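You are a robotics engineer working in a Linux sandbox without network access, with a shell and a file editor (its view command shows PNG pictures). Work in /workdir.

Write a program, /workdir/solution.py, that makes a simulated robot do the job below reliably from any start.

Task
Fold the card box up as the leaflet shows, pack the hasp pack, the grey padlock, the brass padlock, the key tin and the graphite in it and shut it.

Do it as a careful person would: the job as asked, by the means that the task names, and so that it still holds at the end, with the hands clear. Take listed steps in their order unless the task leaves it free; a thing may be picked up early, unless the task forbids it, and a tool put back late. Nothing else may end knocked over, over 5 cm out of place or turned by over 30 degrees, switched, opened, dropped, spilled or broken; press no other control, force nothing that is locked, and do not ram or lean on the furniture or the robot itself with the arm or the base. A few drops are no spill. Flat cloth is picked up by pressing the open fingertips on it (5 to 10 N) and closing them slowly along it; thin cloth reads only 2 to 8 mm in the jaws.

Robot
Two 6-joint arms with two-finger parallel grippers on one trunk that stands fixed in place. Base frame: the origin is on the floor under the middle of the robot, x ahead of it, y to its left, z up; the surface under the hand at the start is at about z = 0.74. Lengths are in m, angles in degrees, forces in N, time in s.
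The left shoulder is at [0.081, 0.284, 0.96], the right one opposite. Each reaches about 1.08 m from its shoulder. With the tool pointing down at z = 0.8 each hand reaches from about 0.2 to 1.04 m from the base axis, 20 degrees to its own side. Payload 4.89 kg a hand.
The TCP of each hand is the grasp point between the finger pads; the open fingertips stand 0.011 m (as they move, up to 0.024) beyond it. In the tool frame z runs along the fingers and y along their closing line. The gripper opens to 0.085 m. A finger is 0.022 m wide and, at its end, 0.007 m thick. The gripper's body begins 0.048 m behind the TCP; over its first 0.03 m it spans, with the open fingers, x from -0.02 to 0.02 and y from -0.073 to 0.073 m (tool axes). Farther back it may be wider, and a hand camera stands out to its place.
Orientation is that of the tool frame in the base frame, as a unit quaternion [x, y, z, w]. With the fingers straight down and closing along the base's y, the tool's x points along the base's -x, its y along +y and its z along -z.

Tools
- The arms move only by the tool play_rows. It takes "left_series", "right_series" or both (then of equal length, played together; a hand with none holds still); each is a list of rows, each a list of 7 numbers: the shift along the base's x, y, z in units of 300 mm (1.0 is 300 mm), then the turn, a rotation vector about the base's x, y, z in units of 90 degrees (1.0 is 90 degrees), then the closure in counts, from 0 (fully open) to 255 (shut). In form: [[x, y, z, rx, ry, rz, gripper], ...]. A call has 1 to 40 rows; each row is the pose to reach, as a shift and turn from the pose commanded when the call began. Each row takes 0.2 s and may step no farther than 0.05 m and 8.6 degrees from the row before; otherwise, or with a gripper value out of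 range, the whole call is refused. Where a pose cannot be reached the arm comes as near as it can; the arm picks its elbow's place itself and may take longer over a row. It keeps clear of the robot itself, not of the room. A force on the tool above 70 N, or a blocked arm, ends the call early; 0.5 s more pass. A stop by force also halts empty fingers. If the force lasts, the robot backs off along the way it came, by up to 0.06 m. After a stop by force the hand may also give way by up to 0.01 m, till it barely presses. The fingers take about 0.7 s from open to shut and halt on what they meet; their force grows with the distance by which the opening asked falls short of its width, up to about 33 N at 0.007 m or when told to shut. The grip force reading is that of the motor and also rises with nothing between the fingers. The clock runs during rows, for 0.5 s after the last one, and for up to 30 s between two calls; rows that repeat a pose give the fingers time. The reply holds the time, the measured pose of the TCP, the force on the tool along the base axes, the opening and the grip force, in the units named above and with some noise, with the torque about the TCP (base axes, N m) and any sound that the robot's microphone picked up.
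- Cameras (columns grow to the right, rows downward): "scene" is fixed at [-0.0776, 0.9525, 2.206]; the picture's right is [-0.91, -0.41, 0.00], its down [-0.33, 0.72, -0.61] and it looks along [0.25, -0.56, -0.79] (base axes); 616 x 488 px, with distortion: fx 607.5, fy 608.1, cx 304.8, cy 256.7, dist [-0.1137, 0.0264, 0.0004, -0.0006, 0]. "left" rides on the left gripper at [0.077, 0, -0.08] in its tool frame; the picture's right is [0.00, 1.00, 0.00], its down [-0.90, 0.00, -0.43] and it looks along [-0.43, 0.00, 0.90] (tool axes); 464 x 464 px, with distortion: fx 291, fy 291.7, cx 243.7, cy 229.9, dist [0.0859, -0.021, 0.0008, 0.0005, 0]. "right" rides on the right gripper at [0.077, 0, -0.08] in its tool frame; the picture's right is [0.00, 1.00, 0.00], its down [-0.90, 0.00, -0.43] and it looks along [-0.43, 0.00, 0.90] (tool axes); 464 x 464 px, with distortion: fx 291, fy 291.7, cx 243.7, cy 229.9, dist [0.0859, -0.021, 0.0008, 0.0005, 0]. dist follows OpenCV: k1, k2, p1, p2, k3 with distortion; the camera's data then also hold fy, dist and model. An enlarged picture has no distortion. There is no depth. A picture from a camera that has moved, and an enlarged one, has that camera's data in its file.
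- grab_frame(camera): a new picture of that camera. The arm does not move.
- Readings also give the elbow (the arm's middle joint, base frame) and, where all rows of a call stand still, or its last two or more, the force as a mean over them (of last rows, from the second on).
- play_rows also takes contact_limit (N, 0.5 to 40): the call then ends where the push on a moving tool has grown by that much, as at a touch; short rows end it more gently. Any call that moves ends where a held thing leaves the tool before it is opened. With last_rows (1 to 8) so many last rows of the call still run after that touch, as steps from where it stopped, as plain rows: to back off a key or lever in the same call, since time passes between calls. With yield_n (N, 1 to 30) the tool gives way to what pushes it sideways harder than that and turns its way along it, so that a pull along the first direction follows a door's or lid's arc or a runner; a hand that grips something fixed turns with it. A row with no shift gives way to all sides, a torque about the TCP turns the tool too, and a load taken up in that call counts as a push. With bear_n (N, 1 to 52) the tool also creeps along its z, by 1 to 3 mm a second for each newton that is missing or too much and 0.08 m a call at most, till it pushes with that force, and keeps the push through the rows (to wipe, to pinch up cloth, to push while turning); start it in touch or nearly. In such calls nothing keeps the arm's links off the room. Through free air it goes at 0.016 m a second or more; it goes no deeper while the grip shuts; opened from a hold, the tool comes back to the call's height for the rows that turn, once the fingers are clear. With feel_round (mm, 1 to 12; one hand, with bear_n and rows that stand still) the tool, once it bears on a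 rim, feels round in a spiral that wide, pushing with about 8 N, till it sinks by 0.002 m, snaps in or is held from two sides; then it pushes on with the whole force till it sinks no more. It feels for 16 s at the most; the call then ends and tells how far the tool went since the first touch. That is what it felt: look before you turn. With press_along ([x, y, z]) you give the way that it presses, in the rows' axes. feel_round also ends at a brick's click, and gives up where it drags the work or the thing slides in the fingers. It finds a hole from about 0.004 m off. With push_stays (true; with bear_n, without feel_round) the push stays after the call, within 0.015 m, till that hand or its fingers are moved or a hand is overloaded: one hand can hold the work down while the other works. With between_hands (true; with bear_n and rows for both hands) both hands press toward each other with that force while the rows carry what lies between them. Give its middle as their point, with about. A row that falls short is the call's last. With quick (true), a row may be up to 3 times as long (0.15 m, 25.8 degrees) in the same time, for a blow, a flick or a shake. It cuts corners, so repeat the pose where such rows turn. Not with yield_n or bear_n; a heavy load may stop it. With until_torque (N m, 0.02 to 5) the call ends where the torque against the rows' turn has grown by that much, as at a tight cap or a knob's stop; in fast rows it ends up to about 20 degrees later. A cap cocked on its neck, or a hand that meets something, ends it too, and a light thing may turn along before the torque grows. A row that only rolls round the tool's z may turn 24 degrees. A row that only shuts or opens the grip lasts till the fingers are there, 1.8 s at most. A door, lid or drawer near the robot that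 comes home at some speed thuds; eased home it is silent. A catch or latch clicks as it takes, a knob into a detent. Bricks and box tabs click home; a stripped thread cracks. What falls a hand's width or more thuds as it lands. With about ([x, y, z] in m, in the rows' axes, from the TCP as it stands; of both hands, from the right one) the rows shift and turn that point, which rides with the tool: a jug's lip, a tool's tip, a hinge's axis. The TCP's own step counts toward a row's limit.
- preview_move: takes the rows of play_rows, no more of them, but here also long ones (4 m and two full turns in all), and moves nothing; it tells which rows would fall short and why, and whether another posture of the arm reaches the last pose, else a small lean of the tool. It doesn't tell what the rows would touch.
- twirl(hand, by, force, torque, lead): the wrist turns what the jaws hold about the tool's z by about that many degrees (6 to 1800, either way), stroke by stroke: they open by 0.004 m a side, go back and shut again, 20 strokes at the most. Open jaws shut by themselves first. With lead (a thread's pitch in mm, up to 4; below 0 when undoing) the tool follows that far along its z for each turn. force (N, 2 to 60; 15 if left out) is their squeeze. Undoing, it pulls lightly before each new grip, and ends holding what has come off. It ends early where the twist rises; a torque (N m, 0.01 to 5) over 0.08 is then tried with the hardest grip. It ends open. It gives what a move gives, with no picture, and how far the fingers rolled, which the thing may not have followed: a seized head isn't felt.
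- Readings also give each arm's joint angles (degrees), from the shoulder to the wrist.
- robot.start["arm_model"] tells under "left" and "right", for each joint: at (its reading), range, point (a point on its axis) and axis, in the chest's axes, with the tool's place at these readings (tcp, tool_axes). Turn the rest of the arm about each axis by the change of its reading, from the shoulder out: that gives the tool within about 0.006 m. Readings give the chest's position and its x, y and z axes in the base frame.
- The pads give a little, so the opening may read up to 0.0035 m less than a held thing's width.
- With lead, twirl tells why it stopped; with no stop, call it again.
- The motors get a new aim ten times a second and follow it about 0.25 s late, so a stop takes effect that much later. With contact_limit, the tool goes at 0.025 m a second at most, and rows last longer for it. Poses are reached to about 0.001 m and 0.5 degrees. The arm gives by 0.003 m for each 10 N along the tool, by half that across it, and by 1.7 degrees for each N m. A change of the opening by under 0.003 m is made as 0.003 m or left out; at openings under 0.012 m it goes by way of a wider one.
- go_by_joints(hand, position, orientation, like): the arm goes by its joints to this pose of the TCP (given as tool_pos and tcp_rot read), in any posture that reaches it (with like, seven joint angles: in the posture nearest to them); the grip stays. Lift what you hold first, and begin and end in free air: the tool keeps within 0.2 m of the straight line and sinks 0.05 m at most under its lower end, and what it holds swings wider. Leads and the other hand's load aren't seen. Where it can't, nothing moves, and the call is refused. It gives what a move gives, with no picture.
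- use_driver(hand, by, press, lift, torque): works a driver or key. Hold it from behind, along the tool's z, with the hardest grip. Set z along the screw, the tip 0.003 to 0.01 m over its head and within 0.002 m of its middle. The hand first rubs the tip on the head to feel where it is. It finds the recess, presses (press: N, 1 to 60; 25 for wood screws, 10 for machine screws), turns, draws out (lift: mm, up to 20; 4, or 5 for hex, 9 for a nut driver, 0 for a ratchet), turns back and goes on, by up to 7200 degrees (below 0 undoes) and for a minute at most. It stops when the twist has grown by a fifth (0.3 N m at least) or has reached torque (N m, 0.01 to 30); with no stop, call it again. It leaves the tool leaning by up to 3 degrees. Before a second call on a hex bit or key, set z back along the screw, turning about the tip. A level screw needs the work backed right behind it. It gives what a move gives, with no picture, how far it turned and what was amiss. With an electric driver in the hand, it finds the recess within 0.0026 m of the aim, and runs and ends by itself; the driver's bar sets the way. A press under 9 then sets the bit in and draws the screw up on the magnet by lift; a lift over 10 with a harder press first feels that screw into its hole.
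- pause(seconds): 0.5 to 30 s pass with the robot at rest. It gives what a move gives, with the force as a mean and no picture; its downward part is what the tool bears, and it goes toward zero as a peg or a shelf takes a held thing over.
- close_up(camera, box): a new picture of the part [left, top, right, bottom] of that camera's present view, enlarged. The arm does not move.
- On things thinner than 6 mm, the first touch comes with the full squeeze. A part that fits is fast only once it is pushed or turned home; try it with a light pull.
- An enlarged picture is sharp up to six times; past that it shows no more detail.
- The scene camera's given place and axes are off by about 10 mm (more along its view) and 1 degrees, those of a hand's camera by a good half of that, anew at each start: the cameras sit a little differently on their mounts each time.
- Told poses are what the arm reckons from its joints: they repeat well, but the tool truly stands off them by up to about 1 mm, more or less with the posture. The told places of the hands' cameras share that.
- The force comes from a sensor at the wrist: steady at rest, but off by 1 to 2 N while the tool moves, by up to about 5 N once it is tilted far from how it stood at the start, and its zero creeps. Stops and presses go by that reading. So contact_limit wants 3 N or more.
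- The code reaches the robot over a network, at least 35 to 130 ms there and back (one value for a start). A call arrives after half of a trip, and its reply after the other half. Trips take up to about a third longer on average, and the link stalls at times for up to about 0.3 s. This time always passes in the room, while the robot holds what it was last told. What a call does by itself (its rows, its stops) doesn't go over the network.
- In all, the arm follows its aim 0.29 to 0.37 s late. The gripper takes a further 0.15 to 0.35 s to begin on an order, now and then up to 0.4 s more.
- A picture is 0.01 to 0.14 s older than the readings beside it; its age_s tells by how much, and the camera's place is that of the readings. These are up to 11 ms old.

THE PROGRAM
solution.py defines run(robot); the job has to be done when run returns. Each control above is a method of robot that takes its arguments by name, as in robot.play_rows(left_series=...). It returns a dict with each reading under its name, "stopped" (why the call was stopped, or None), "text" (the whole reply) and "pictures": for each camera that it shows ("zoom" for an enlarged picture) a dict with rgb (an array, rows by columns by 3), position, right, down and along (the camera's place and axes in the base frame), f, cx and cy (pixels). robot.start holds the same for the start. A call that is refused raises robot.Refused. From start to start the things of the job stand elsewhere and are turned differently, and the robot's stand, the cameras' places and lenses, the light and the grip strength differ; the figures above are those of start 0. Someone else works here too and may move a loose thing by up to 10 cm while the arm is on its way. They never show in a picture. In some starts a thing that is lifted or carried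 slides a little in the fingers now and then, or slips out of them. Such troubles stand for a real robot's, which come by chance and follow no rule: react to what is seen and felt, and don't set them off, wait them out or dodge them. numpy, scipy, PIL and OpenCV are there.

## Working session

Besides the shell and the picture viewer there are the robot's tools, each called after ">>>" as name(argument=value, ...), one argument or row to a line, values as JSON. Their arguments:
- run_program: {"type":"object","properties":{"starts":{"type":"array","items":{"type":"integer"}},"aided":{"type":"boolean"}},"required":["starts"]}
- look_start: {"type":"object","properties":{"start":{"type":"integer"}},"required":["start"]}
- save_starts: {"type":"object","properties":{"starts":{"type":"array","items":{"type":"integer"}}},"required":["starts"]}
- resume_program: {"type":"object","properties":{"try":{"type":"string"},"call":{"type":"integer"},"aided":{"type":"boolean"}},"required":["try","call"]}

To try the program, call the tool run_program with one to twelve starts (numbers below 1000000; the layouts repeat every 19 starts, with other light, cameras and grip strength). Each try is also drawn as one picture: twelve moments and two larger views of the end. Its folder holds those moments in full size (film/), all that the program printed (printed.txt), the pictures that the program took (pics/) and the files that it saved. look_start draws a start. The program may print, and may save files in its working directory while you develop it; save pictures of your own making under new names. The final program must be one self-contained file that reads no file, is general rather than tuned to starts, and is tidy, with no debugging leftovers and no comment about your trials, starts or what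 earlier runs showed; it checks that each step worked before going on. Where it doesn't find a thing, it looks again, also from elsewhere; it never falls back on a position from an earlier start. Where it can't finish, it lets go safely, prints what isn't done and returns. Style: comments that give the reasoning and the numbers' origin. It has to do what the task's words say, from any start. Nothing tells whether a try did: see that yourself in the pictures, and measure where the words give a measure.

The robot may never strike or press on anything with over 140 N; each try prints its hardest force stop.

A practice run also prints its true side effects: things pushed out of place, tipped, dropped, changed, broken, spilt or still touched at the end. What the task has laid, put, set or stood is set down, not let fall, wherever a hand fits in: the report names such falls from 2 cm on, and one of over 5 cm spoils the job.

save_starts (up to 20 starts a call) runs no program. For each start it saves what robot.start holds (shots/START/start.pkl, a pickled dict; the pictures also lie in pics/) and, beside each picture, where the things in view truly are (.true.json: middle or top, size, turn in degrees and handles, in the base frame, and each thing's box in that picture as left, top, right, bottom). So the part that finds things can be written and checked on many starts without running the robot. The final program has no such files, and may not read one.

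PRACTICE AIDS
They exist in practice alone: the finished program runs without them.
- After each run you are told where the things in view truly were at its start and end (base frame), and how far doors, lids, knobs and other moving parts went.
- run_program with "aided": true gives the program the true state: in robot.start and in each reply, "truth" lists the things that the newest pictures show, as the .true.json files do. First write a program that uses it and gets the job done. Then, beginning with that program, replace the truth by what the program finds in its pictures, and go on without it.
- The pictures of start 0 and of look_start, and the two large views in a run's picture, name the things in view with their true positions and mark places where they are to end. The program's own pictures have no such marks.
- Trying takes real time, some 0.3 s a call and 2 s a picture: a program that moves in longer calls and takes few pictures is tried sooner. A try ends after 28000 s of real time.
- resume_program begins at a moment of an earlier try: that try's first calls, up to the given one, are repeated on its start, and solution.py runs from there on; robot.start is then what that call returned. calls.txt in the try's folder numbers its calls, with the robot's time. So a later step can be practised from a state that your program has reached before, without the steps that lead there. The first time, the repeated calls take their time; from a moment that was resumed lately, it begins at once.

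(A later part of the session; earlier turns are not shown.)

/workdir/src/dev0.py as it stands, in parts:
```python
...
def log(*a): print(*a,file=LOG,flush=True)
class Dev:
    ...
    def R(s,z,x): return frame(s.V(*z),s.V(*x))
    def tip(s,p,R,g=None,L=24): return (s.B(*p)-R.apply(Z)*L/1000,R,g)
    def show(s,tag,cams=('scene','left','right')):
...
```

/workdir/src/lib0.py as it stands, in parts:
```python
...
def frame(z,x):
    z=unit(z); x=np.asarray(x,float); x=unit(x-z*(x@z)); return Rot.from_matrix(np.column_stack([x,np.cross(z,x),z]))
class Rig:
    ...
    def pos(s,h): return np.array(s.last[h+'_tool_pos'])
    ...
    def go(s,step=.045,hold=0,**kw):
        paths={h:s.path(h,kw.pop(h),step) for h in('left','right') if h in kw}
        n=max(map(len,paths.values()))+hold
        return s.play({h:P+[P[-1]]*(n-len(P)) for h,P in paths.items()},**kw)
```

>>> run_program(
  starts=[8],
  aided=true,
)

```text
start 8: the program ran to its end; ended at 39 s after 30 calls; force stops 0; side effects: kit box is still touched; picture: runs/006_start8/film.png
truly, at the start (base frame, m): card box middle [0.492, -0.162, 0.741], turned 179.0 degrees; hasp pack middle [0.557, 0.122, 0.76], turned 105.0 degrees; card box inside top [0.492, -0.164, 0.743], turned 179.0 degrees; grey padlock middle [0.62, 0.22, 0.76], turned 105.0 degrees; brass padlock middle [0.645, 0.135, 0.759], turned 105.0 degrees; key tin middle [0.499, 0.213, 0.76], turned 105.0 degrees; graphite middle [0.488, 0.112, 0.76], turned 105.0 degrees; card box left back ear middle [0.616, -0.278, 0.741], turned to 0.0 degrees (shut 90.0, open 0.0); card box left lid wing middle [0.604, -0.39, 0.741], turned to 0.0 degrees (shut 90.0, open 0.0); card box left side middle [0.619, -0.165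, 0.741], turned to 0.0 degrees (shut 90.0, open 0.0); card box back wall middle [0.49, -0.276, 0.741], turned to -0.0 degrees (shut 90.0, open 0.0); card box lid middle [0.488, -0.385, 0.741], turned to 0.0 degrees (shut 90.0, open 0.0); box leaflet middle [0.919, -0.169, 0.873], turned -108.0 degrees; card box left front ear middle [0.621, -0.05, 0.741], turned to -0.0 degrees (shut 90.0, open 0.0); shed set board middle [0.559, 0.162, 0.745], turned 105.0 degrees; card box lid flap middle [0.486, -0.489, 0.741], turned to 0.0 degrees (shut 90.0, open 0.0)
truly, at the end (base frame, m): card box middle [0.493, -0.163, 0.741], turned 179.0 degrees; hasp pack middle [0.557, 0.122, 0.76], turned 105.0 degrees; card box inside top [0.493, -0.165, 0.743], turned 179.0 degrees; grey padlock middle [0.62, 0.22, 0.76], turned 105.0 degrees; brass padlock middle [0.645, 0.135, 0.759], turned 105.0 degrees; card box front wall middle [0.495, -0.049, 0.741], turned to 0.0 degrees (shut 90.0, open 0.0); card box right side middle [0.367, -0.161, 0.742], turned to 0.5 degrees (shut 90.0, open 0.0); card box left side middle [0.619, -0.165, 0.741], turned to 0.0 degrees (shut 90.0, open 0.0); card box left front ear middle [0.621, -0.05, 0.742], turned to 0.0 degrees (shut 90.0, open 0.0); card box wall top middle [0.496, -0.021, 0.742], turned to -0.0 degrees (shut 90.0, open 0.0); card box right back ear middle [0.365, -0.274, 0.742], turned to 0.0 degrees (shut 90.0, open 0.0); card box inner wall middle [0.496, 0.006, 0.742], turned to -0.0 degrees (shut 90.0, open 0.0); card box right front ear middle [0.369, -0.046, 0.742], turned to 0.0 degrees (shut 90.0, open 0.0); card box back wall middle [0.491, -0.277, 0.741], turned to 0.0 degrees (shut 90.0, open 0.0); card box left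 back ear middle [0.617, -0.279, 0.742], turned to 0.0 degrees (shut 90.0, open 0.0); card box right lid wing middle [0.373, -0.386, 0.742], turned to 0.0 degrees (shut 90.0, open 0.0)
truly, parts that move: card box left back ear turns from 90 (shut) to 0 (open) degrees: 0 at the start, 0 to 0 on the way, 0 at the end; card box left lid wing turns from 90 (shut) to 0 (open) degrees: 0 at the start, 0 to 0 on the way, 0 at the end; card box left side turns from 90 (shut) to 0 (open) degrees: 0 at the start, 0 to 0 on the way, 0 at the end; card box back wall turns from 90 (shut) to 0 (open) degrees: -0 at the start, -0 to -0 on the way, 0 at the end; card box lid turns from 90 (shut) to 0 (open) degrees: 0 at the start, 0 to 0 on the way, -0 at the end; card box left front ear turns from 90 (shut) to 0 (open) degrees: -0 at the start, -0 to -0 on the way, 0 at the end; card box lid flap turns from 90 (shut) to 0 (open) degrees: 0 at the start, 0 to 0 on the way, 0 at the end; card box right side turns from 90 (shut) to 0 (open) degrees: 0 at the start, 0 to 0.5 on the way, 0.5 at the end
```

```bash
cd /workdir; cat $(ls -d runs/*/ | tail -1)log.txt
```

```text
ght_mean force: [0.42, 0.08, 0.22]
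right_moment: [-0.02, 0.02, 0.01]
right_finger_gap: 0.0
right_gripper_force: 30.1
right_joint angles: [20.3, 11.2, 0.0, 146.6, 157.9, 89.9, 21.4]
right_elbow: [0.135, -0.3851, 1.3771]
left joints allow a turn about the tool's z of: [120.0, -230.0]
chest position: [-0.0005, 0.0002, 0.96]
chest axes: [[1.0, 0.0, 0.0005], [0.0, 1.0, -0.0002], [-0.0005, 0.0002, 1.0]]
pressed FL [-4.6  3.8 19.1] FR [ 0.  -0.3  0.4] =([1.0, -1.0, 1.0], 179.0, 0) 
x -160.17711892252322 stopped in row 7 (right hand): the force on the tool changed by as much as was asked; the commanded pose now lies on the row's line, as far along as the tool got
0 FL [-3.1  2.9 18.9] FR [-2.1  1.2  0.1] =([1.0, -1.0, 1.0], 179.0, 0) 
5 FL [-3.   2.5 18.8] FR [ 0.1 -0.1 -0.2] =([1.0, -1.0, 1.0], 179.0, 0) 
10 FL [-3.   2.7 18.9] FR [ 0.3  0.1 -0.6] =([1.0, -1.0, 1.0], 179.0, 0) 
20 FL [-2.9  2.6 18.6] FR [ 0.6 -0.2 -0.1] =([1.0, -1.0, 1.0], 179.0, 0) 
40 FL [-2.9  2.5 18.6] FR [-0.1  0.1 -0.1] =([1.0, -1.0, 1.0], 179.0, 0) 
60 FL [-2.6  2.4 18.7] FR [ 0.9 -0.2 -0.4] =([1.0, -1.0, 1.0], 179.0, 0) 
80 FL [-2.7  2.4 18.4] FR [-0.   0.3  0.2] =([1.0, -1.0, 1.0], 179.0, 0) 
free FL [-2.7  2.2 20.6] FR [ 0.3 -0.1 -0.3] =([1.0, -1.0, 1.0], 179.0, 0) 
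free FL [-2.7  2.2 20.6] FR [ 0.3 -0.1 -0.3] =([1.0, -1.0, 1.0], 179.0, 0) 
```

```bash
cd /workdir; cat > src/e1.py <<'EOF'
def run(robot):
    d=Dev(robot); g=d.g
    RL=d.R((0,0,-1),(0,1,0))
    g.go(left=[d.tip((50,30,120),RL,255)],right=[d.tip((-168,-20,120),d.R((0,0,-1),(-1,0,0)),255)])
    g.go(left=[d.tip((50,30,5),RL)])
    g.go(left=[d.tip((50,30,5),RL)],hold=4,bear_n=25,push_stays=True)
    for name,RR,off,grip,L in [('side',d.R((0,0,-1),(-1,0,0)),11,255,24),('back',d.R((0,0,-1),(0,-1,0)),7,255,24)]:
        log(name)
        g.go(right=[d.tip((-157-off,-20,40),RR,grip,L),d.tip((-155-off,-20,8),RR,grip,L)])
        g.go(right=[d.tip((-155-off,-20,.2),RR,grip,L)],step=.004,hold=2)
        d.show('down',('scene',))
        g.go(right=[d.tip((-145-off,-20,.2),RR,grip,L)],contact_limit=3,step=.002)
        x=(g.pos('right')-d.c)@d.X*1000
        log('x',x,g.last['stopped'])
        r=50
        for th in [0,1,2,4,6,10,15,20,30]:
            t=np.radians(th)
            g.go(right=[d.tip((x+1.5+r*(1-np.cos(t)),-20,.2+r*np.sin(t)),RR,grip,L)],step=.002,hold=2)
            d.show(th,('scene',))
        robot.close_up(camera='left',box=[0,0,464,464])
        g.go(right=[d.tip((-175,-20,50),RR,grip,L)],hold=3)
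        s=d.show('free')
        if s['rs']>3: break
EOF
cat src/lib0.py src/dev0.py src/e1.py > solution.py
```

```text
(no output)
```

>>> run_program(
  starts=[8],
  aided=true,
)

```text
start 8: the program ran to its end; ended at 52 s after 57 calls; force stops 0; side effects: kit box is still touched; picture: runs/007_start8/film.png
truly, at the start (base frame, m): card box middle [0.492, -0.162, 0.741], turned 179.0 degrees; hasp pack middle [0.557, 0.122, 0.76], turned 105.0 degrees; card box inside top [0.492, -0.164, 0.743], turned 179.0 degrees; grey padlock middle [0.62, 0.22, 0.76], turned 105.0 degrees; brass padlock middle [0.645, 0.135, 0.759], turned 105.0 degrees; key tin middle [0.499, 0.213, 0.76], turned 105.0 degrees; graphite middle [0.488, 0.112, 0.76], turned 105.0 degrees; card box left back ear middle [0.616, -0.278, 0.741], turned to 0.0 degrees (shut 90.0, open 0.0); card box left lid wing middle [0.604, -0.39, 0.741], turned to 0.0 degrees (shut 90.0, open 0.0); card box left side middle [0.619, -0.165, 0.741], turned to 0.0 degrees (shut 90.0, open 0.0); card box back wall middle [0.49, -0.276, 0.741], turned to -0.0 degrees (shut 90.0, open 0.0); card box lid middle [0.488, -0.385, 0.741], turned to 0.0 degrees (shut 90.0, open 0.0); box leaflet middle [0.919, -0.169, 0.873], turned -108.0 degrees; card box left front ear middle [0.621, -0.05, 0.741], turned to -0.0 degrees (shut 90.0, open 0.0); shed set board middle [0.559, 0.162, 0.745], turned 105.0 degrees; card box lid flap middle [0.486, -0.489, 0.741], turned to 0.0 degrees (shut 90.0, open 0.0)
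truly, at the end (base frame, m): card box middle [0.493, -0.163, 0.741], turned 179.0 degrees; hasp pack middle [0.557, 0.122, 0.76], turned 105.0 degrees; card box inside top [0.493, -0.165, 0.743], turned 179.0 degrees; grey padlock middle [0.62, 0.22, 0.76], turned 105.0 degrees; brass padlock middle [0.645, 0.135, 0.759], turned 105.0 degrees; card box left side middle [0.619, -0.166, 0.741], turned to 0.0 degrees (shut 90.0, open 0.0); card box right side middle [0.367, -0.161, 0.742], turned to 0.8 degrees (shut 90.0, open 0.0); card box front wall middle [0.496, -0.049, 0.741], turned to 0.0 degrees (shut 90.0, open 0.0); card box left front ear middle [0.622, -0.051, 0.742], turned to 0.0 degrees (shut 90.0, open 0.0); card box wall top middle [0.496, -0.022, 0.742], turned to -0.0 degrees (shut 90.0, open 0.0); card box right back ear middle [0.365, -0.274, 0.742], turned to 0.0 degrees (shut 90.0, open 0.0); card box inner wall middle [0.497, 0.006, 0.742], turned to -0.0 degrees (shut 90.0, open 0.0); card box back wall middle [0.491, -0.277, 0.741], turned to 0.0 degrees (shut 90.0, open 0.0); card box left back ear middle [0.617, -0.279, 0.741], turned to 0.0 degrees (shut 90.0, open 0.0); card box right lid wing middle [0.373, -0.386, 0.742], turned to -0.0 degrees (shut 90.0, open 0.0); card box lid middle [0.489, -0.385, 0.742], turned to -0.0 degrees (shut 90.0, open 0.0)
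truly, parts that move: card box left back ear turns from 90 (shut) to 0 (open) degrees: 0 at the start, 0 to 0 on the way, 0 at the end; card box left lid wing turns from 90 (shut) to 0 (open) degrees: 0 at the start, 0 to 0 on the way, 0 at the end; card box left side turns from 90 (shut) to 0 (open) degrees: 0 at the start, 0 to 0 on the way, 0 at the end; card box back wall turns from 90 (shut) to 0 (open) degrees: -0 at the start, -0 to -0 on the way, 0 at the end; card box lid turns from 90 (shut) to 0 (open) degrees: 0 at the start, 0 to 0 on the way, -0 at the end; card box left front ear turns from 90 (shut) to 0 (open) degrees: -0 at the start, -0 to -0 on the way, 0 at the end; card box lid flap turns from 90 (shut) to 0 (open) degrees: 0 at the start, 0 to 0 on the way, 0 at the end; card box right side turns from 90 (shut) to 0 (open) degrees: 0 at the start, 0 to 4.1 on the way, 0.8 at the end
```

```bash
cd /workdir; cat $(ls -d runs/*/ | tail -1)log.txt
```

```text
side
down FL [-6.1  5.  24.9] FR [ 0.3 -0.5  0.3] =([1.0, -1.0, 1.0], 179.0, 0) 
x -162.28552528557032 stopped in row 5 (right hand): the force on the tool changed by as much as was asked; the commanded pose now lies on the row's line, as far along as the tool got
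0 FL [-5.8  4.8 24.8] FR [0.2 0.4 0.2] =([1.0, -1.0, 1.0], 179.0, 0) 
1 FL [-5.6  4.8 25.1] FR [0.4 0.2 0.1] =([1.0, -1.0, 1.0], 179.0, 0) 
2 FL [-6.   4.6 24.8] FR [ 0.6  0.4 -0.2] =([1.0, -1.0, 1.0], 179.0, 0) 
4 FL [-5.8  4.5 25. ] FR [-0.2  0.2 -0.1] =([1.0, -1.0, 1.0], 179.0, 0) 
6 FL [-5.6  4.4 24.8] FR [-0.   0.1 -0.1] =([1.0, -1.0, 1.0], 179.0, 0) 
10 FL [-5.6  4.5 24.8] FR [ 0.  -0.2  0.4] =([1.0, -1.0, 1.0], 179.0, 0) 
15 FL [-5.4  3.9 24.5] FR [ 0.3 -0.2 -0.4] =([1.0, -1.0, 1.0], 179.0, 0) 
20 FL [-5.3  3.9 24.5] FR [ 0.4  0.1 -0.2] =([1.0, -1.0, 1.0], 179.0, 0) 
30 FL [-5.2  4.  24.5] FR [ 0.4  0.  -0.4] =([1.0, -1.0, 1.0], 179.0, 0) 
free FL [-7.2  3.7 24.9] FR [ 0.4 -0.1 -0.6] =([1.0, -1.0, 1.0], 179.0, 0) 
back
down FL [-4.2  3.3 24.5] FR [0.4 0.5 0.5] =([1.0, -1.0, 1.0], 179.0, 0) 
x -154.6692303959444 stopped in row 5 (right hand): the force on the tool changed by as much as was asked; the commanded pose now lies on the row's line, as far along as the tool got
0 FL [-3.9  2.8 24.4] FR [-3.7  0.7  2.4] =([1.0, -1.0, 1.0], 179.0, 0) 
1 FL [-3.9  3.2 24.3] FR [-2.7 -0.9  0.6] =([1.0, -1.0, 1.0], 179.0, 0) 
2 FL [-3.8  3.  24.4] FR [-2.5 -0.9 -0.5] =([1.0, -1.0, 1.0], 179.0, 0) rs=0.9 
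4 FL [-3.9  3.2 24.5] FR [-2.4 -0.5 -0.9] =([1.0, -1.0, 1.0], 179.0, 0) rs=2.7 
6 FL [-3.5  2.7 24.6] FR [-2.8 -0.3 -1. ] =([1.0, -1.0, 1.0], 179.0, 0) rs=4.1 
10 FL [-3.7  2.9 24.6] FR [ 0.2  0.1 -0.6] =([1.0, -1.0, 1.0], 179.0, 0) rs=0.8 
15 FL [-3.8  3.  24.5] FR [ 0.4 -0.1 -0.1] =([1.0, -1.0, 1.0], 179.0, 0) rs=0.8 
20 FL [-3.8  2.8 24.4] FR [ 0.3  0.3 -0.3] =([1.0, -1.0, 1.0], 179.0, 0) rs=0.8 
30 FL [-3.5  2.5 24.4] FR [ 0.1 -0.1 -0.2] =([1.0, -1.0, 1.0], 179.0, 0) rs=0.8 
free FL [-4.9  1.8 24.4] FR [ 0.4  0.6 -0.1] =([1.0, -1.0, 1.0], 179.0, 0) rs=0.8 
```

```bash
cd /workdir; cat > src/e1.py <<'EOF'
def run(robot):
    d=Dev(robot); g=d.g
    RL=d.R((0,0,-1),(0,1,0))
    g.go(left=[d.tip((70,30,120),RL,255)],right=[d.tip((-168,-20,120),d.R((0,0,-1),(-1,0,0)),255)])
    g.go(left=[d.tip((70,30,5),RL)])
    g.go(left=[d.tip((70,30,5),RL)],hold=4,bear_n=25,push_stays=True)
    RR=d.R((0,0,-1),(0,-1,0)); y=-20
    P=lambda x,z: d.tip((x,y,z),RR)
    g.go(right=[P(-164,40),P(-162,8)])
    g.go(right=[P(-162,.5)],step=.004,hold=2)
    g.go(right=[P(-150,.5)],step=.003,hold=2)
    d.show('in',('scene',))
    r=50
    for th in [2,4,6,10,15,20,30]:
        t=np.radians(th)
        g.go(right=[P(-150+r*(1-np.cos(t)),.5+r*np.sin(t)*(1 if th<15 else .9))],step=.002,hold=2)
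        s=d.show(th,('scene',))
    if s['rs']<10: return
    def at(th,h):
        t=np.radians(th); return P(-101.3-6-(h-1.5)/np.tan(t)-1.5/np.sin(t),h)
    for th in [45,60,75,90]:
        g.go(right=[at(th,25)],step=.003,hold=2); d.show(th,('scene',))
    g.go(right=[at(90,35)],step=.003,hold=2); d.show(th,('scene',))
    g.go(right=[P(-165,35)],hold=3,step=.01)
    d.show('free',('scene',))
    robot.pause(seconds=10)
    d.show('free',('scene',))
    g.go(right=[P(-165,15),P(-135,15),P(-120,30),P(-107,35),P(-92,35)],hold=3,step=.005)
    d.show('over',('scene',))
    g.go(right=[P(-165,35)],hold=3,step=.01)
    d.show('free',('scene',))
    g.go(right=[P(-165,15),P(-135,15),P(-120,30),P(-107,35),P(-80,35),P(-72,28)],hold=3,step=.005)
    d.show('over',('scene',))
    robot.pause(seconds=10)
    d.show('over',('scene',))
    g.go(right=[P(-80,35),P(-165,35)],hold=3,step=.01)
    d.show('free',('scene',))
    robot.pause(seconds=30)
    d.show('free',('scene',))
EOF
cat src/lib0.py src/dev0.py src/e1.py > solution.py
```

```text
(no output)
```

>>> run_program(
  starts=[8],
  aided=true,
)

```text
start 8: the program ran to its end; ended at 25 s after 21 calls; force stops 0; side effects: kit box is still touched; picture: runs/008_start8/film.png
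truly, at the start (base frame, m): card box middle [0.492, -0.162, 0.741], turned 179.0 degrees; hasp pack middle [0.557, 0.122, 0.76], turned 105.0 degrees; card box inside top [0.492, -0.164, 0.743], turned 179.0 degrees; grey padlock middle [0.62, 0.22, 0.76], turned 105.0 degrees; brass padlock middle [0.645, 0.135, 0.759], turned 105.0 degrees; key tin middle [0.499, 0.213, 0.76], turned 105.0 degrees; graphite middle [0.488, 0.112, 0.76], turned 105.0 degrees; card box left back ear middle [0.616, -0.278, 0.741], turned to 0.0 degrees (shut 90.0, open 0.0); card box left lid wing middle [0.604, -0.39, 0.741], turned to 0.0 degrees (shut 90.0, open 0.0); card box left side middle [0.619, -0.165, 0.741], turned to 0.0 degrees (shut 90.0, open 0.0); card box back wall middle [0.49, -0.276, 0.741], turned to -0.0 degrees (shut 90.0, open 0.0); card box lid middle [0.488, -0.385, 0.741], turned to 0.0 degrees (shut 90.0, open 0.0); box leaflet middle [0.919, -0.169, 0.873], turned -108.0 degrees; card box left front ear middle [0.621, -0.05, 0.741], turned to -0.0 degrees (shut 90.0, open 0.0); shed set board middle [0.559, 0.162, 0.745], turned 105.0 degrees; card box lid flap middle [0.486, -0.489, 0.741], turned to 0.0 degrees (shut 90.0, open 0.0)
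truly, at the end (base frame, m): card box middle [0.495, -0.163, 0.741], turned 179.0 degrees; hasp pack middle [0.557, 0.122, 0.76], turned 105.0 degrees; card box inside top [0.495, -0.165, 0.743], turned 179.0 degrees; grey padlock middle [0.62, 0.22, 0.76], turned 105.0 degrees; brass padlock middle [0.645, 0.135, 0.759], turned 105.0 degrees; key tin middle [0.499, 0.213, 0.76], turned 105.0 degrees; graphite middle [0.488, 0.112, 0.76], turned 105.0 degrees; card box right side middle [0.369, -0.161, 0.742], turned to 0.0 degrees (shut 90.0, open 0.0); card box left side middle [0.621, -0.166, 0.742], turned to 0.0 degrees (shut 90.0, open 0.0); card box left front ear middle [0.623, -0.051, 0.742], turned to 0.0 degrees (shut 90.0, open 0.0); card box right back ear middle [0.367, -0.275, 0.742], turned to 0.0 degrees (shut 90.0, open 0.0); card box front wall middle [0.497, -0.05, 0.742], turned to 0.0 degrees (shut 90.0, open 0.0); card box wall top middle [0.497, -0.022, 0.742], turned to -0.0 degrees (shut 90.0, open 0.0); card box right front ear middle [0.371, -0.046, 0.742], turned to 0.0 degrees (shut 90.0, open 0.0); card box inner wall middle [0.498, 0.006, 0.742], turned to -0.0 degrees (shut 90.0, open 0.0); card box left back ear middle [0.619, -0.279, 0.742], turned to 0.0 degrees (shut 90.0, open 0.0)
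truly, parts that move: card box left back ear turns from 90 (shut) to 0 (open) degrees: 0 at the start, 0 to 0 on the way, 0 at the end; card box left lid wing turns from 90 (shut) to 0 (open) degrees: 0 at the start, 0 to 0 on the way, 0 at the end; card box left side turns from 90 (shut) to 0 (open) degrees: 0 at the start, 0 to 0 on the way, 0 at the end; card box back wall turns from 90 (shut) to 0 (open) degrees: -0 at the start, -0 to -0 on the way, 0 at the end; card box lid turns from 90 (shut) to 0 (open) degrees: 0 at the start, 0 to 0 on the way, 0 at the end; card box left front ear turns from 90 (shut) to 0 (open) degrees: -0 at the start, -0 to -0 on the way, 0 at the end; card box lid flap turns from 90 (shut) to 0 (open) degrees: 0 at the start, 0 to 0 on the way, 0 at the end; card box right side turns from 90 (shut) to 0 (open) degrees: 0 at the start, 0 to 11.2 on the way, 0 at the end
```

```bash
cd /workdir; cat $(ls -d runs/*/ | tail -1)log.txt
```

```text
in FL [-3.9  3.6 23.8] FR [-8.4 -1.2  3. ] =([2.0, -1.0, 1.0], 179.0, 0) 
2 FL [-3.6  3.8 24. ] FR [-6.6 -1.3 -0.3] =([2.0, -1.0, 1.0], 179.0, 0) rs=1.6 
4 FL [-3.1  3.7 23.9] FR [-6.5 -1.5 -1.1] =([2.0, -1.0, 1.0], 179.0, 0) rs=3.1 
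6 FL [-3.   3.6 23.9] FR [-6.5 -1.1 -1.8] =([2.0, -1.0, 1.0], 179.0, 0) rs=4.6 
10 FL [-2.8  3.4 23.9] FR [-5.9 -1.3 -2. ] =([2.0, -1.0, 1.0], 179.0, 0) rs=8.6 
15 FL [-1.4  3.1 23.6] FR [-6.  -1.3 -1.9] =([3.0, -1.0, 1.0], 179.0, 0) rs=11.2 
20 FL [-1.5  3.1 24. ] FR [ 0.4  0.1 -0.2] =([3.0, -1.0, 1.0], 179.0, 0) 
30 FL [-1.4  2.6 23.6] FR [ 0.2  0.2 -0.3] =([3.0, -1.0, 1.0], 179.0, 0) 
```

```bash
cd /workdir; cat > src/e1.py <<'EOF'
def run(robot):
    d=Dev(robot); g=d.g
    RL=d.R((0,0,-1),(0,1,0))
    g.go(left=[d.tip((60,30,120),RL,255)],right=[d.tip((-168,-20,120),d.R((0,0,-1),(-1,0,0)),255)])
    g.go(left=[d.tip((60,30,5),RL)])
    g.go(left=[d.tip((60,30,5),RL)],hold=4,bear_n=35,push_stays=True)
    RR=d.R((0,0,-1),(0,-1,0)); y=-20
    P=lambda x,z: d.tip((x,y,z),RR)
    g.go(right=[P(-164,40),P(-162,8)])
    g.go(right=[P(-162,.5)],step=.004,hold=2)
    g.go(right=[P(-147,.5)],step=.003)
    d.show('in',('scene',))
    r=49
    g.go(right=[P(-147+r*(1-np.cos(t)),.5+r*np.sin(t)*.93) for t in np.radians([5,10,15,20,25,30,35,40])],step=.005)
    s=d.show(40,('scene',))
    if s['rs']<10: return
    def at(th,h):
        t=np.radians(th); return P(-101.3-6-(h-1.5)/np.tan(t)-1.5/np.sin(t),h)
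    for th in [45,60,75,90]:
        g.go(right=[at(th,30)],step=.003,hold=2); d.show(th,('scene',))
    g.go(right=[at(90,35)],step=.003,hold=2); d.show(th,('scene',))
    g.go(right=[P(-165,35)],hold=3,step=.005)
    d.show('free',('scene',))
    robot.pause(seconds=10)
    d.show('free',('scene',))
    g.go(right=[P(-165,15),P(-135,15),P(-120,30),P(-107,35),P(-92,35)],hold=3,step=.005)
    d.show('over',('scene',))
    g.go(right=[P(-165,35)],hold=3,step=.005)
    d.show('free',('scene',))
    g.go(right=[P(-165,15),P(-135,15),P(-120,30),P(-107,35),P(-80,35),P(-72,28)],hold=3,step=.005)
    d.show('over',('scene',))
    robot.pause(seconds=10)
    d.show('over',('scene',))
    g.go(right=[P(-80,35),P(-165,35)],hold=3,step=.005)
    d.show('free',('scene',))
    robot.pause(seconds=30)
    d.show('free',('scene',))
EOF
cat src/lib0.py src/dev0.py src/e1.py > solution.py
```

```text
(no output)
```

>>> run_program(
  starts=[8],
  aided=true,
)

```text
start 8: the program ran to its end; ended at 104 s after 35 calls; force stops 0; side effects: kit box is still touched; picture: runs/009_start8/film.png
truly, at the start (base frame, m): card box middle [0.492, -0.162, 0.741], turned 179.0 degrees; hasp pack middle [0.557, 0.122, 0.76], turned 105.0 degrees; card box inside top [0.492, -0.164, 0.743], turned 179.0 degrees; grey padlock middle [0.62, 0.22, 0.76], turned 105.0 degrees; brass padlock middle [0.645, 0.135, 0.759], turned 105.0 degrees; key tin middle [0.499, 0.213, 0.76], turned 105.0 degrees; graphite middle [0.488, 0.112, 0.76], turned 105.0 degrees; card box left back ear middle [0.616, -0.278, 0.741], turned to 0.0 degrees (shut 90.0, open 0.0); card box left lid wing middle [0.604, -0.39, 0.741], turned to 0.0 degrees (shut 90.0, open 0.0); card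 box left side middle [0.619, -0.165, 0.741], turned to 0.0 degrees (shut 90.0, open 0.0); card box back wall middle [0.49, -0.276, 0.741], turned to -0.0 degrees (shut 90.0, open 0.0); card box lid middle [0.488, -0.385, 0.741], turned to 0.0 degrees (shut 90.0, open 0.0); box leaflet middle [0.919, -0.169, 0.873], turned -108.0 degrees; card box left front ear middle [0.621, -0.05, 0.741], turned to -0.0 degrees (shut 90.0, open 0.0); shed set board middle [0.559, 0.162, 0.745], turned 105.0 degrees; card box lid flap middle [0.486, -0.489, 0.741], turned to 0.0 degrees (shut 90.0, open 0.0)
truly, at the end (base frame, m): card box middle [0.497, -0.164, 0.741], turned 179.0 degrees; hasp pack middle [0.557, 0.122, 0.76], turned 105.0 degrees; card box inside top [0.497, -0.166, 0.743], turned 179.0 degrees; grey padlock middle [0.62, 0.22, 0.76], turned 105.0 degrees; brass padlock middle [0.645, 0.135, 0.759], turned 105.0 degrees; key tin middle [0.499, 0.213, 0.76], turned 105.0 degrees; graphite middle [0.488, 0.112, 0.76], turned 105.0 degrees; card box right side middle [0.392, -0.162, 0.766], turned to 81.2 degrees (shut 90.0, open 0.0); card box left side middle [0.623, -0.166, 0.742], turned to 0.0 degrees (shut 90.0, open 0.0); card box front wall middle [0.499, -0.05, 0.742], turned to 0.0 degrees (shut 90.0, open 0.0); card box left front ear middle [0.625, -0.051, 0.742], turned to 0.0 degrees (shut 90.0, open 0.0); card box right back ear middle [0.389, -0.276, 0.766], turned to -1.1 degrees (shut 90.0, open 0.0); card box wall top middle [0.499, -0.022, 0.742], turned to -0.0 degrees (shut 90.0, open 0.0); card box inner wall middle [0.5, 0.005, 0.742], turned to -0.0 degrees (shut 90.0, open 0.0); card box back wall middle [0.495, -0.278, 0.742], turned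 to 0.0 degrees (shut 90.0, open 0.0); card box left back ear middle [0.621, -0.279, 0.742], turned to 0.0 degrees (shut 90.0, open 0.0)
truly, parts that move: card box left back ear turns from 90 (shut) to 0 (open) degrees: 0 at the start, 0 to 0 on the way, 0 at the end; card box left lid wing turns from 90 (shut) to 0 (open) degrees: 0 at the start, 0 to 0 on the way, 0 at the end; card box left side turns from 90 (shut) to 0 (open) degrees: 0 at the start, 0 to 0 on the way, 0 at the end; card box back wall turns from 90 (shut) to 0 (open) degrees: -0 at the start, -0 to 0.1 on the way, 0 at the end; card box lid turns from 90 (shut) to 0 (open) degrees: 0 at the start, 0 to 0 on the way, 0 at the end; card box left front ear turns from 90 (shut) to 0 (open) degrees: -0 at the start, -0 to -0 on the way, 0 at the end; card box lid flap turns from 90 (shut) to 0 (open) degrees: 0 at the start, 0 to 0 on the way, 0 at the end; card box right side turns from 90 (shut) to 0 (open) degrees: 0 at the start, 0 to 136.9 on the way, 81.2 at the end
```

```bash
cd /workdir; cat $(ls -d runs/*/ | tail -1)log.txt
```

```text
in FL [-3.2  3.8 34. ] FR [-11.5  -1.2   1.7] =([3.0, -1.0, 1.0], 179.0, 0) 
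40 FL [-1.2  2.9 33.1] FR [-12.1  -3.5   3.1] =([4.0, -1.0, 1.0], 179.0, 0) rs=37.1 
45 FL [-1.4  3.3 33.3] FR [-8.4 -1.6  1.6] =([4.0, -1.0, 1.0], 179.0, 0) rs=36.7 
60 FL [ 0.7  3.6 34.7] FR [-24.   -4.9  17.4] =([5.0, -1.0, 1.0], 179.0, 0) rs=45.3 
75 FL [ 1.6  3.4 34.1] FR [-21.4  -6.1  36.2] =([5.0, -1.0, 1.0], 179.0, 0) rs=65.2 
90 FL [ 1.   3.5 34.5] FR [-11.3  -5.6  41.7] =([5.0, -1.0, 1.0], 179.0, 0) rs=80.0 
90 FL [ 0.7  3.9 34.9] FR [-8.  -4.8 28.7] =([5.0, -1.0, 1.0], 179.0, 0) rs=79.6 
free FL [-0.3  4.  35.6] FR [ 1.   0.3 -0.1] =([5.0, -1.0, 1.0], 179.0, 0) rs=41.9 
free FL [-0.3  4.  35.6] FR [ 1.   0.3 -0.1] =([5.0, -2.0, 1.0], 179.0, 0) rs=41.9 
over FL [ 0.   3.4 35.2] FR [-3.6 -0.6 -0.7] =([5.0, -2.0, 1.0], 179.0, 0) rs=111.3 
free FL [-0.3  3.  35.5] FR [ 0.4 -0.1  0. ] =([5.0, -2.0, 1.0], 179.0, 0) rs=57.5 
over FL [ 0.3  3.2 35. ] FR [-5.1 -1.1  2.6] =([5.0, -2.0, 1.0], 179.0, 0) rs=136.8 rbe=-4.5 rfe=-4.5 
over FL [ 0.3  3.2 35. ] FR [-5.1 -1.1  2.6] =([5.0, -2.0, 1.0], 179.0, 0) rs=136.9 rbe=-4.8 rfe=-4.9 
free FL [ 0.3  2.6 35.1] FR [ 0.8 -0.3  0. ] =([5.0, -2.0, 1.0], 179.0, 0) rs=81.2 rbe=-1.1 
free FL [ 0.3  2.6 35.1] FR [ 0.8 -0.3  0. ] =([5.0, -2.0, 1.0], 179.0, 0) rs=81.2 rbe=-1.1 
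```

```bash
cd /workdir
cat > src/e1.py <<'EOF'
def run(robot):
    d=Dev(robot,[.496,-.163],-1); g=d.g
    RR=d.R((0,0,-1),(0,-1,0)); y=-20
    P=lambda x,z: d.tip((x,y,z),RR)
    g.go(right=[P(-165,25)],step=.006); cur=d.show('free',('scene',))['rs']
    def at(th):
        t=np.radians(th)
        if th<=90: return P(-101.3-6-49.5*np.cos(t)-1.5*np.sin(t),max(1,49.5*np.sin(t)-17))
        return P(-101.3-5-33*np.cos(t)-1.5*np.sin(t),1.5+33*np.sin(t)-1.5*np.cos(t))
    def bend(th,wait=0):
        nonlocal cur
        a=max(cur-12,5); A=np.linspace(a,th,int((th-a)/8)+2)
        g.go(right=[at(t) for t in A],step=.008,hold=1)
        if wait: robot.pause(seconds=wait)
        d.show(f'peak {th} {wait}',('scene',))
        g.go(right=[at(t) for t in np.linspace(th,th*.35,10)]+[(at(th*.35)[0]-d.X*.005,)],step=.01)
        cur=d.show('   free',('scene',))['rs']
    g.go(right=[P(-165,2)])
    bend(60);bend(90);bend(90);bend(90,20);bend(120);bend(140);bend(140);bend(155);bend(170)
    # reverse
    for back in (60,20):
        g.go(right=[P(-165,70),P(-70,70),P(-70,35)])
        def inn(th):
            t=np.radians(th); return P(-101.3+5-33*np.cos(t)+1.5*np.sin(t),1.5+33*np.sin(t)+1.5*np.cos(t))
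        g.go(right=[inn(t) for t in np.linspace(110,back,10)],step=.008,hold=1)
        d.show(f'reverse {back}',('scene',))
        g.go(right=[inn(t) for t in np.linspace(back,120,10)]+[P(-70,70)],step=.008,hold=1)
        cur=d.show('   free',('scene',))['rs']
    g.go(right=[P(-165,70),P(-165,10)])
    bend(90)
EOF
cat src/lib0.py src/dev0.py src/e1.py > solution.py; sed -n 5,10p runs/009_start8/calls.txt
```

```text
5 11.4 s play_rows
6 13.1 s play_rows
7 13.2 s grab_frame
8 15.6 s play_rows
9 15.7 s grab_frame
10 17.0 s play_rows
```

>>> resume_program(
  try="009_start8",
  call=9,
  aided=true,
)

```text
start 8: the program ran to its end; ended at 125 s after 55 calls; force stops 1, the hardest at 70 N; side effects: kit box is still touched; picture: runs/010_start8/film.png
truly, at the start (base frame, m): card box middle [0.492, -0.162, 0.741], turned 179.0 degrees; hasp pack middle [0.557, 0.122, 0.76], turned 105.0 degrees; card box inside top [0.492, -0.164, 0.743], turned 179.0 degrees; grey padlock middle [0.62, 0.22, 0.76], turned 105.0 degrees; brass padlock middle [0.645, 0.135, 0.759], turned 105.0 degrees; key tin middle [0.499, 0.213, 0.76], turned 105.0 degrees; graphite middle [0.488, 0.112, 0.76], turned 105.0 degrees; card box left back ear middle [0.616, -0.278, 0.741], turned to 0.0 degrees (shut 90.0, open 0.0); card box left lid wing middle [0.604, -0.39, 0.741], turned to 0.0 degrees (shut 90.0, open 0.0); card box left side middle [0.619, -0.165, 0.741], turned to 0.0 degrees (shut 90.0, open 0.0); card box back wall middle [0.49, -0.276, 0.741], turned to -0.0 degrees (shut 90.0, open 0.0); card box lid middle [0.488, -0.385, 0.741], turned to 0.0 degrees (shut 90.0, open 0.0); box leaflet middle [0.919, -0.169, 0.873], turned -108.0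 degrees; card box left front ear middle [0.621, -0.05, 0.741], turned to -0.0 degrees (shut 90.0, open 0.0); shed set board middle [0.559, 0.162, 0.745], turned 105.0 degrees; card box lid flap middle [0.486, -0.489, 0.741], turned to 0.0 degrees (shut 90.0, open 0.0)
truly, at the end (base frame, m): card box middle [0.498, -0.165, 0.741], turned 180.0 degrees; hasp pack middle [0.557, 0.122, 0.76], turned 105.0 degrees; card box inside top [0.498, -0.167, 0.743], turned 180.0 degrees; grey padlock middle [0.62, 0.22, 0.76], turned 105.0 degrees; brass padlock middle [0.645, 0.135, 0.759], turned 105.0 degrees; key tin middle [0.499, 0.213, 0.76], turned 105.0 degrees; graphite middle [0.488, 0.112, 0.76], turned 105.0 degrees; card box right side middle [0.388, -0.164, 0.765], turned to 70.6 degrees (shut 90.0, open 0.0); card box left side middle [0.624, -0.165, 0.742], turned to 1.1 degrees (shut 90.0, open 0.0); card box front wall middle [0.498, -0.051, 0.742], turned to 0.3 degrees (shut 90.0, open 0.0); card box right back ear middle [0.382, -0.277, 0.763], turned to -12.8 degrees (shut 90.0, open 0.0); card box left front ear middle [0.624, -0.05, 0.742], turned to 0.1 degrees (shut 90.0, open 0.0); card box wall top middle [0.498, -0.023, 0.742], turned to -0.0 degrees (shut 90.0, open 0.0); card box inner wall middle [0.499, 0.004, 0.742], turned to -0.0 degrees (shut 90.0, open 0.0); card box back wall middle [0.497, -0.279, 0.741], turned to -0.0 degrees (shut 90.0, open 0.0); card box left back ear middle [0.623, -0.279, 0.742], turned to 0.1 degrees (shut 90.0, open 0.0)
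truly, parts that move: card box left back ear turns from 90 (shut) to 0 (open) degrees: 0 at the start, 0 to 0.1 on the way, 0.1 at the end; card box left lid wing turns from 90 (shut) to 0 (open) degrees: 0 at the start, 0 to 0 on the way, 0 at the end; card box left side turns from 90 (shut) to 0 (open) degrees: 0 at the start, 0 to 1.2 on the way, 1.1 at the end; card box back wall turns from 90 (shut) to 0 (open) degrees: -0 at the start, -0 to 0.1 on the way, -0 at the end; card box lid turns from 90 (shut) to 0 (open) degrees: 0 at the start, 0 to 0 on the way, 0 at the end; card box left front ear turns from 90 (shut) to 0 (open) degrees: -0 at the start, -0 to 0.1 on the way, 0.1 at the end; card box lid flap turns from 90 (shut) to 0 (open) degrees: 0 at the start, 0 to 0 on the way, 0 at the end; card box right side turns from 90 (shut) to 0 (open) degrees: 0 at the start, 0 to 149.7 on the way, 70.6 at the end
```

```bash
cd /workdir; cat $(ls -d runs/*/ | tail -1)log.txt
```

```text
free FL [-1.5  3.1 33.5] FR [1.2 0.  0.2] =([0.0, 0.0, 1.0], 179.0, 0) rs=13.5 
peak 60 0 FL [ 7.3  4.5 34.5] FR [-25.6  -3.7  19.8] =([8.0, -1.0, 1.0], 180.0, 0) rs=45.5 
   free FL [ 6.1  5.1 35.2] FR [0.2 0.5 0. ] =([8.0, -1.0, 1.0], 180.0, 0) rs=14.9 
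peak 90 0 FL [ 6.5  4.9 35.2] FR [-3.9  0.7  1.6] =([8.0, -1.0, 1.0], 180.0, 0) rs=91.8 
   free FL [ 6.   5.1 35.6] FR [0.5 0.1 0.5] =([8.0, -1.0, 1.0], 180.0, 0) rs=45.8 
peak 90 0 FL [ 6.   4.6 35.2] FR [-3.7 -0.5  1.1] =([8.0, -1.0, 1.0], 180.0, 0) rs=92.0 
   free FL [ 6.1  4.5 35. ] FR [1.3 0.  0. ] =([8.0, -1.0, 1.0], 180.0, 0) rs=48.7 
peak 90 20 FL [ 5.9  4.4 35. ] FR [-3.5  0.7 -0.9] =([8.0, -1.0, 1.0], 180.0, 0) rs=92.7 
   free FL [ 5.2  3.9 35.3] FR [0.7 0.2 0. ] =([8.0, -1.0, 1.0], 180.0, 0) rs=53.8 
peak 120 0 FL [ 5.2  3.7 35.4] FR [-3.9  0.  -0.4] =([8.0, -1.0, 1.0], 180.0, 0) rs=116.6 
   free FL [ 4.8  3.4 35.4] FR [ 1.1  0.1 -0.3] =([8.0, -1.0, 1.0], 180.0, 0) rs=61.1 
peak 140 0 FL [ 4.8  3.5 35.4] FR [-3.3  0.8  1.6] =([8.0, -1.0, 1.0], 180.0, 0) rs=133.3 
   free FL [ 4.9  3.8 35. ] FR [ 0.9  0.3 -0.5] =([8.0, -1.0, 1.0], 180.0, 0) rs=69.8 
peak 140 0 FL [ 4.9  3.2 35. ] FR [-3.   0.3  2. ] =([8.0, -1.0, 1.0], 180.0, 0) rs=134.1 
   free FL [ 5.   3.4 35.1] FR [ 0.2 -0.1  0. ] =([8.0, -1.0, 1.0], 180.0, 0) rs=73.6 
peak 155 0 FL [ 5.6  2.9 34.6] FR [-7.6  1.3 12.2] =([8.0, -1.0, 1.0], 180.0, 0) rs=142.5 rbe=-16.3 rfe=-16.3 
   free FL [ 4.3  3.2 35.8] FR [0.8 0.5 0.3] =([8.0, -2.0, 1.0], 180.0, 0) rs=78.8 rbe=-4.1 
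peak 170 0 FL [ 5.2  2.8 34.6] FR [-9.7 -1.7 24.1] =([8.0, -2.0, 1.0], 180.0, 0) rs=149.7 rbe=-36.4 rfe=-36.5 
   free FL [ 4.5  3.1 35.2] FR [0.9 0.1 0.2] =([8.0, -2.0, 1.0], 180.0, 0) rs=84.2 rbe=-24.0 
reverse 60 FL [-1.4  1.   3.8] FR [0.5 0.4 0.1] =([4.0, -2.0, 1.0], 180.0, 0) rs=65.6 ls=1.2 rbe=-10.2 rfe=-9.6 stopped in row 12 (left hand): the force on the tool passed its limit at 70 N (the readings are from after the stop); the commanded pose is now the measured one
   free FL [-1.1 -0.8  2.4] FR [ 0.4 -0.1 -0.1] =([3.0, -2.0, 1.0], 180.0, 0) rs=68.9 ls=1.2 rbe=-12.2 rfe=-11.5 
reverse 20 FL [-2.  -0.3  2.7] FR [ 1.8 -1.   2. ] =([1.0, -2.0, 1.0], 180.0, 0) rs=21.5 ls=1.2 rbe=-1.5 rfe=-1.4 
   free FL [-1.4 -0.3  2.5] FR [ 0.3 -0.5 -0.7] =([1.0, -2.0, 1.0], 180.0, 0) ls=1.2 rs=50.7 rbe=-5.3 rfe=-5.0 
peak 90 0 FL [ 0.5 -0.3  2.5] FR [-1.5 -0.2 -0.7] =([2.0, -2.0, 2.0], 180.0, 0) rs=96.4 ls=1.1 rbe=-12.8 rfe=-12.7 
   free FL [-0.   0.1  2.4] FR [ 0.6  0.1 -0.1] =([2.0, -2.0, 1.0], 180.0, 0) rs=70.6 ls=1.1 rbe=-12.8 
```

```bash
cd /workdir
cat > src/e2.py <<'EOF'
def run(robot):
    g=Rig(robot); out=[]
    t=np.arcsin(.43)
    RL=frame([0,-np.cos(t),np.sin(t)],[0,-np.sin(t),-np.cos(t)]) if 0 else frame([0,-np.cos(t),-np.sin(t)],[0,np.sin(t),-np.cos(t)])
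    g.go(left=[(np.array([.5,.25,1.15]),frame(-Z,[0,1,0]),0),(np.array([.5,.2,1.1]),RL,0)],right=[(np.array([.5,-.2,1.0]),frame(-Z,[-1,0,0]),255)])
    for x,gr in (([-1,0,0],255),([0,-1,0],255),([0,-1,0],0)):
        g.go(right=[(None,frame(-Z,x),gr)],hold=6)
        r=robot.grab_frame(camera='left'); p=r['pictures']['left']
        z=robot.close_up(camera='left',box=[120,120,370,370])['pictures']['zoom']
        d=np.array(r['right_tool_pos'])-p['position']; u=d@p['right']/(d@p['along'])*p['f']+p['cx']; v=d@p['down']/(d@p['along'])*p['f']+p['cy']
        z2=robot.close_up(camera='left',box=[int(u-70),int(v-70),int(u+70),int(v+70)])['pictures']['zoom']
        out.append((r['right_tool_pos'],r['right_tcp_rot'],[p,z,z2]))
    pickle.dump(out,open('o.pkl','wb'))
EOF
cat src/lib0.py src/e2.py > solution.py
```

```text
(no output)
```

>>> run_program(
  starts=[8],
)

```text
start 8: the program crashed; ended at 7 s after 4 calls; force stops 0; side effects: none; picture: runs/011_start8/film.png
truly, at the start (base frame, m): card box middle [0.492, -0.162, 0.741], turned 179.0 degrees; hasp pack middle [0.557, 0.122, 0.76], turned 105.0 degrees; card box inside top [0.492, -0.164, 0.743], turned 179.0 degrees; grey padlock middle [0.62, 0.22, 0.76], turned 105.0 degrees; brass padlock middle [0.645, 0.135, 0.759], turned 105.0 degrees; key tin middle [0.499, 0.213, 0.76], turned 105.0 degrees; graphite middle [0.488, 0.112, 0.76], turned 105.0 degrees; card box left back ear middle [0.616, -0.278, 0.741], turned to 0.0 degrees (shut 90.0, open 0.0); card box left lid wing middle [0.604, -0.39, 0.741], turned to 0.0 degrees (shut 90.0, open 0.0); card box left side middle [0.619, -0.165, 0.741], turned to 0.0 degrees (shut 90.0, open 0.0); card box back wall middle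 [0.49, -0.276, 0.741], turned to -0.0 degrees (shut 90.0, open 0.0); card box lid middle [0.488, -0.385, 0.741], turned to 0.0 degrees (shut 90.0, open 0.0); box leaflet middle [0.919, -0.169, 0.873], turned -108.0 degrees; card box left front ear middle [0.621, -0.05, 0.741], turned to -0.0 degrees (shut 90.0, open 0.0); shed set board middle [0.559, 0.162, 0.745], turned 105.0 degrees; card box lid flap middle [0.486, -0.489, 0.741], turned to 0.0 degrees (shut 90.0, open 0.0)
truly, at the end (base frame, m): card box middle [0.492, -0.162, 0.741], turned 179.0 degrees; hasp pack middle [0.557, 0.122, 0.76], turned 105.0 degrees; card box inside top [0.492, -0.164, 0.743], turned 179.0 degrees; grey padlock middle [0.62, 0.22, 0.76], turned 105.0 degrees; brass padlock middle [0.645, 0.135, 0.759], turned 105.0 degrees; key tin middle [0.499, 0.213, 0.76], turned 105.0 degrees; graphite middle [0.488, 0.112, 0.76], turned 105.0 degrees; card box back wall middle [0.49, -0.276, 0.741], turned to -0.0 degrees (shut 90.0, open 0.0); card box left side middle [0.619, -0.165, 0.741], turned to 0.0 degrees (shut 90.0, open 0.0); card box right side middle [0.366, -0.16, 0.741], turned to 0.0 degrees (shut 90.0, open 0.0); card box left back ear middle [0.616, -0.278, 0.741], turned to 0.0 degrees (shut 90.0, open 0.0); card box front wall middle [0.495, -0.049, 0.741], turned to -0.0 degrees (shut 90.0, open 0.0); card box right back ear middle [0.364, -0.273, 0.741], turned to 0.0 degrees (shut 90.0, open 0.0); card box wall top middle [0.495, -0.021, 0.741], turned to -0.0 degrees (shut 90.0, open 0.0); card box lid middle [0.488, -0.385, 0.741], turned to 0.0 degrees (shut 90.0, open 0.0); card box left front ear middle [0.621, -0.05, 0.741], turned to -0.0 degrees (shut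 90.0, open 0.0)
truly, parts that move: card box left back ear turns from 90 (shut) to 0 (open) degrees: 0 at the start, 0 to 0 on the way, 0 at the end; card box left lid wing turns from 90 (shut) to 0 (open) degrees: 0 at the start, 0 to 0 on the way, 0 at the end; card box left side turns from 90 (shut) to 0 (open) degrees: 0 at the start, 0 to 0 on the way, 0 at the end; card box back wall turns from 90 (shut) to 0 (open) degrees: -0 at the start, -0 to -0 on the way, -0 at the end; card box lid turns from 90 (shut) to 0 (open) degrees: 0 at the start, 0 to 0 on the way, 0 at the end; card box left front ear turns from 90 (shut) to 0 (open) degrees: -0 at the start, -0 to -0 on the way, -0 at the end; card box lid flap turns from 90 (shut) to 0 (open) degrees: 0 at the start, 0 to 0 on the way, 0 at the end; card box right side turns from 90 (shut) to 0 (open) degrees: 0 at the start, 0 to 0 on the way, 0 at the end
Traceback (most recent call last):
  File "solution.py", line 56, in run
    d=np.array(r['right_tool_pos'])-p['position']; u=d@p['right']/(d@p['along'])*p['f']+p['cx']; v=d@p['down']/(d@p['along'])*p['f']+p['cy']
               ~^^^^^^^^^^^^^^^^^^
KeyError: 'right_tool_pos'
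```

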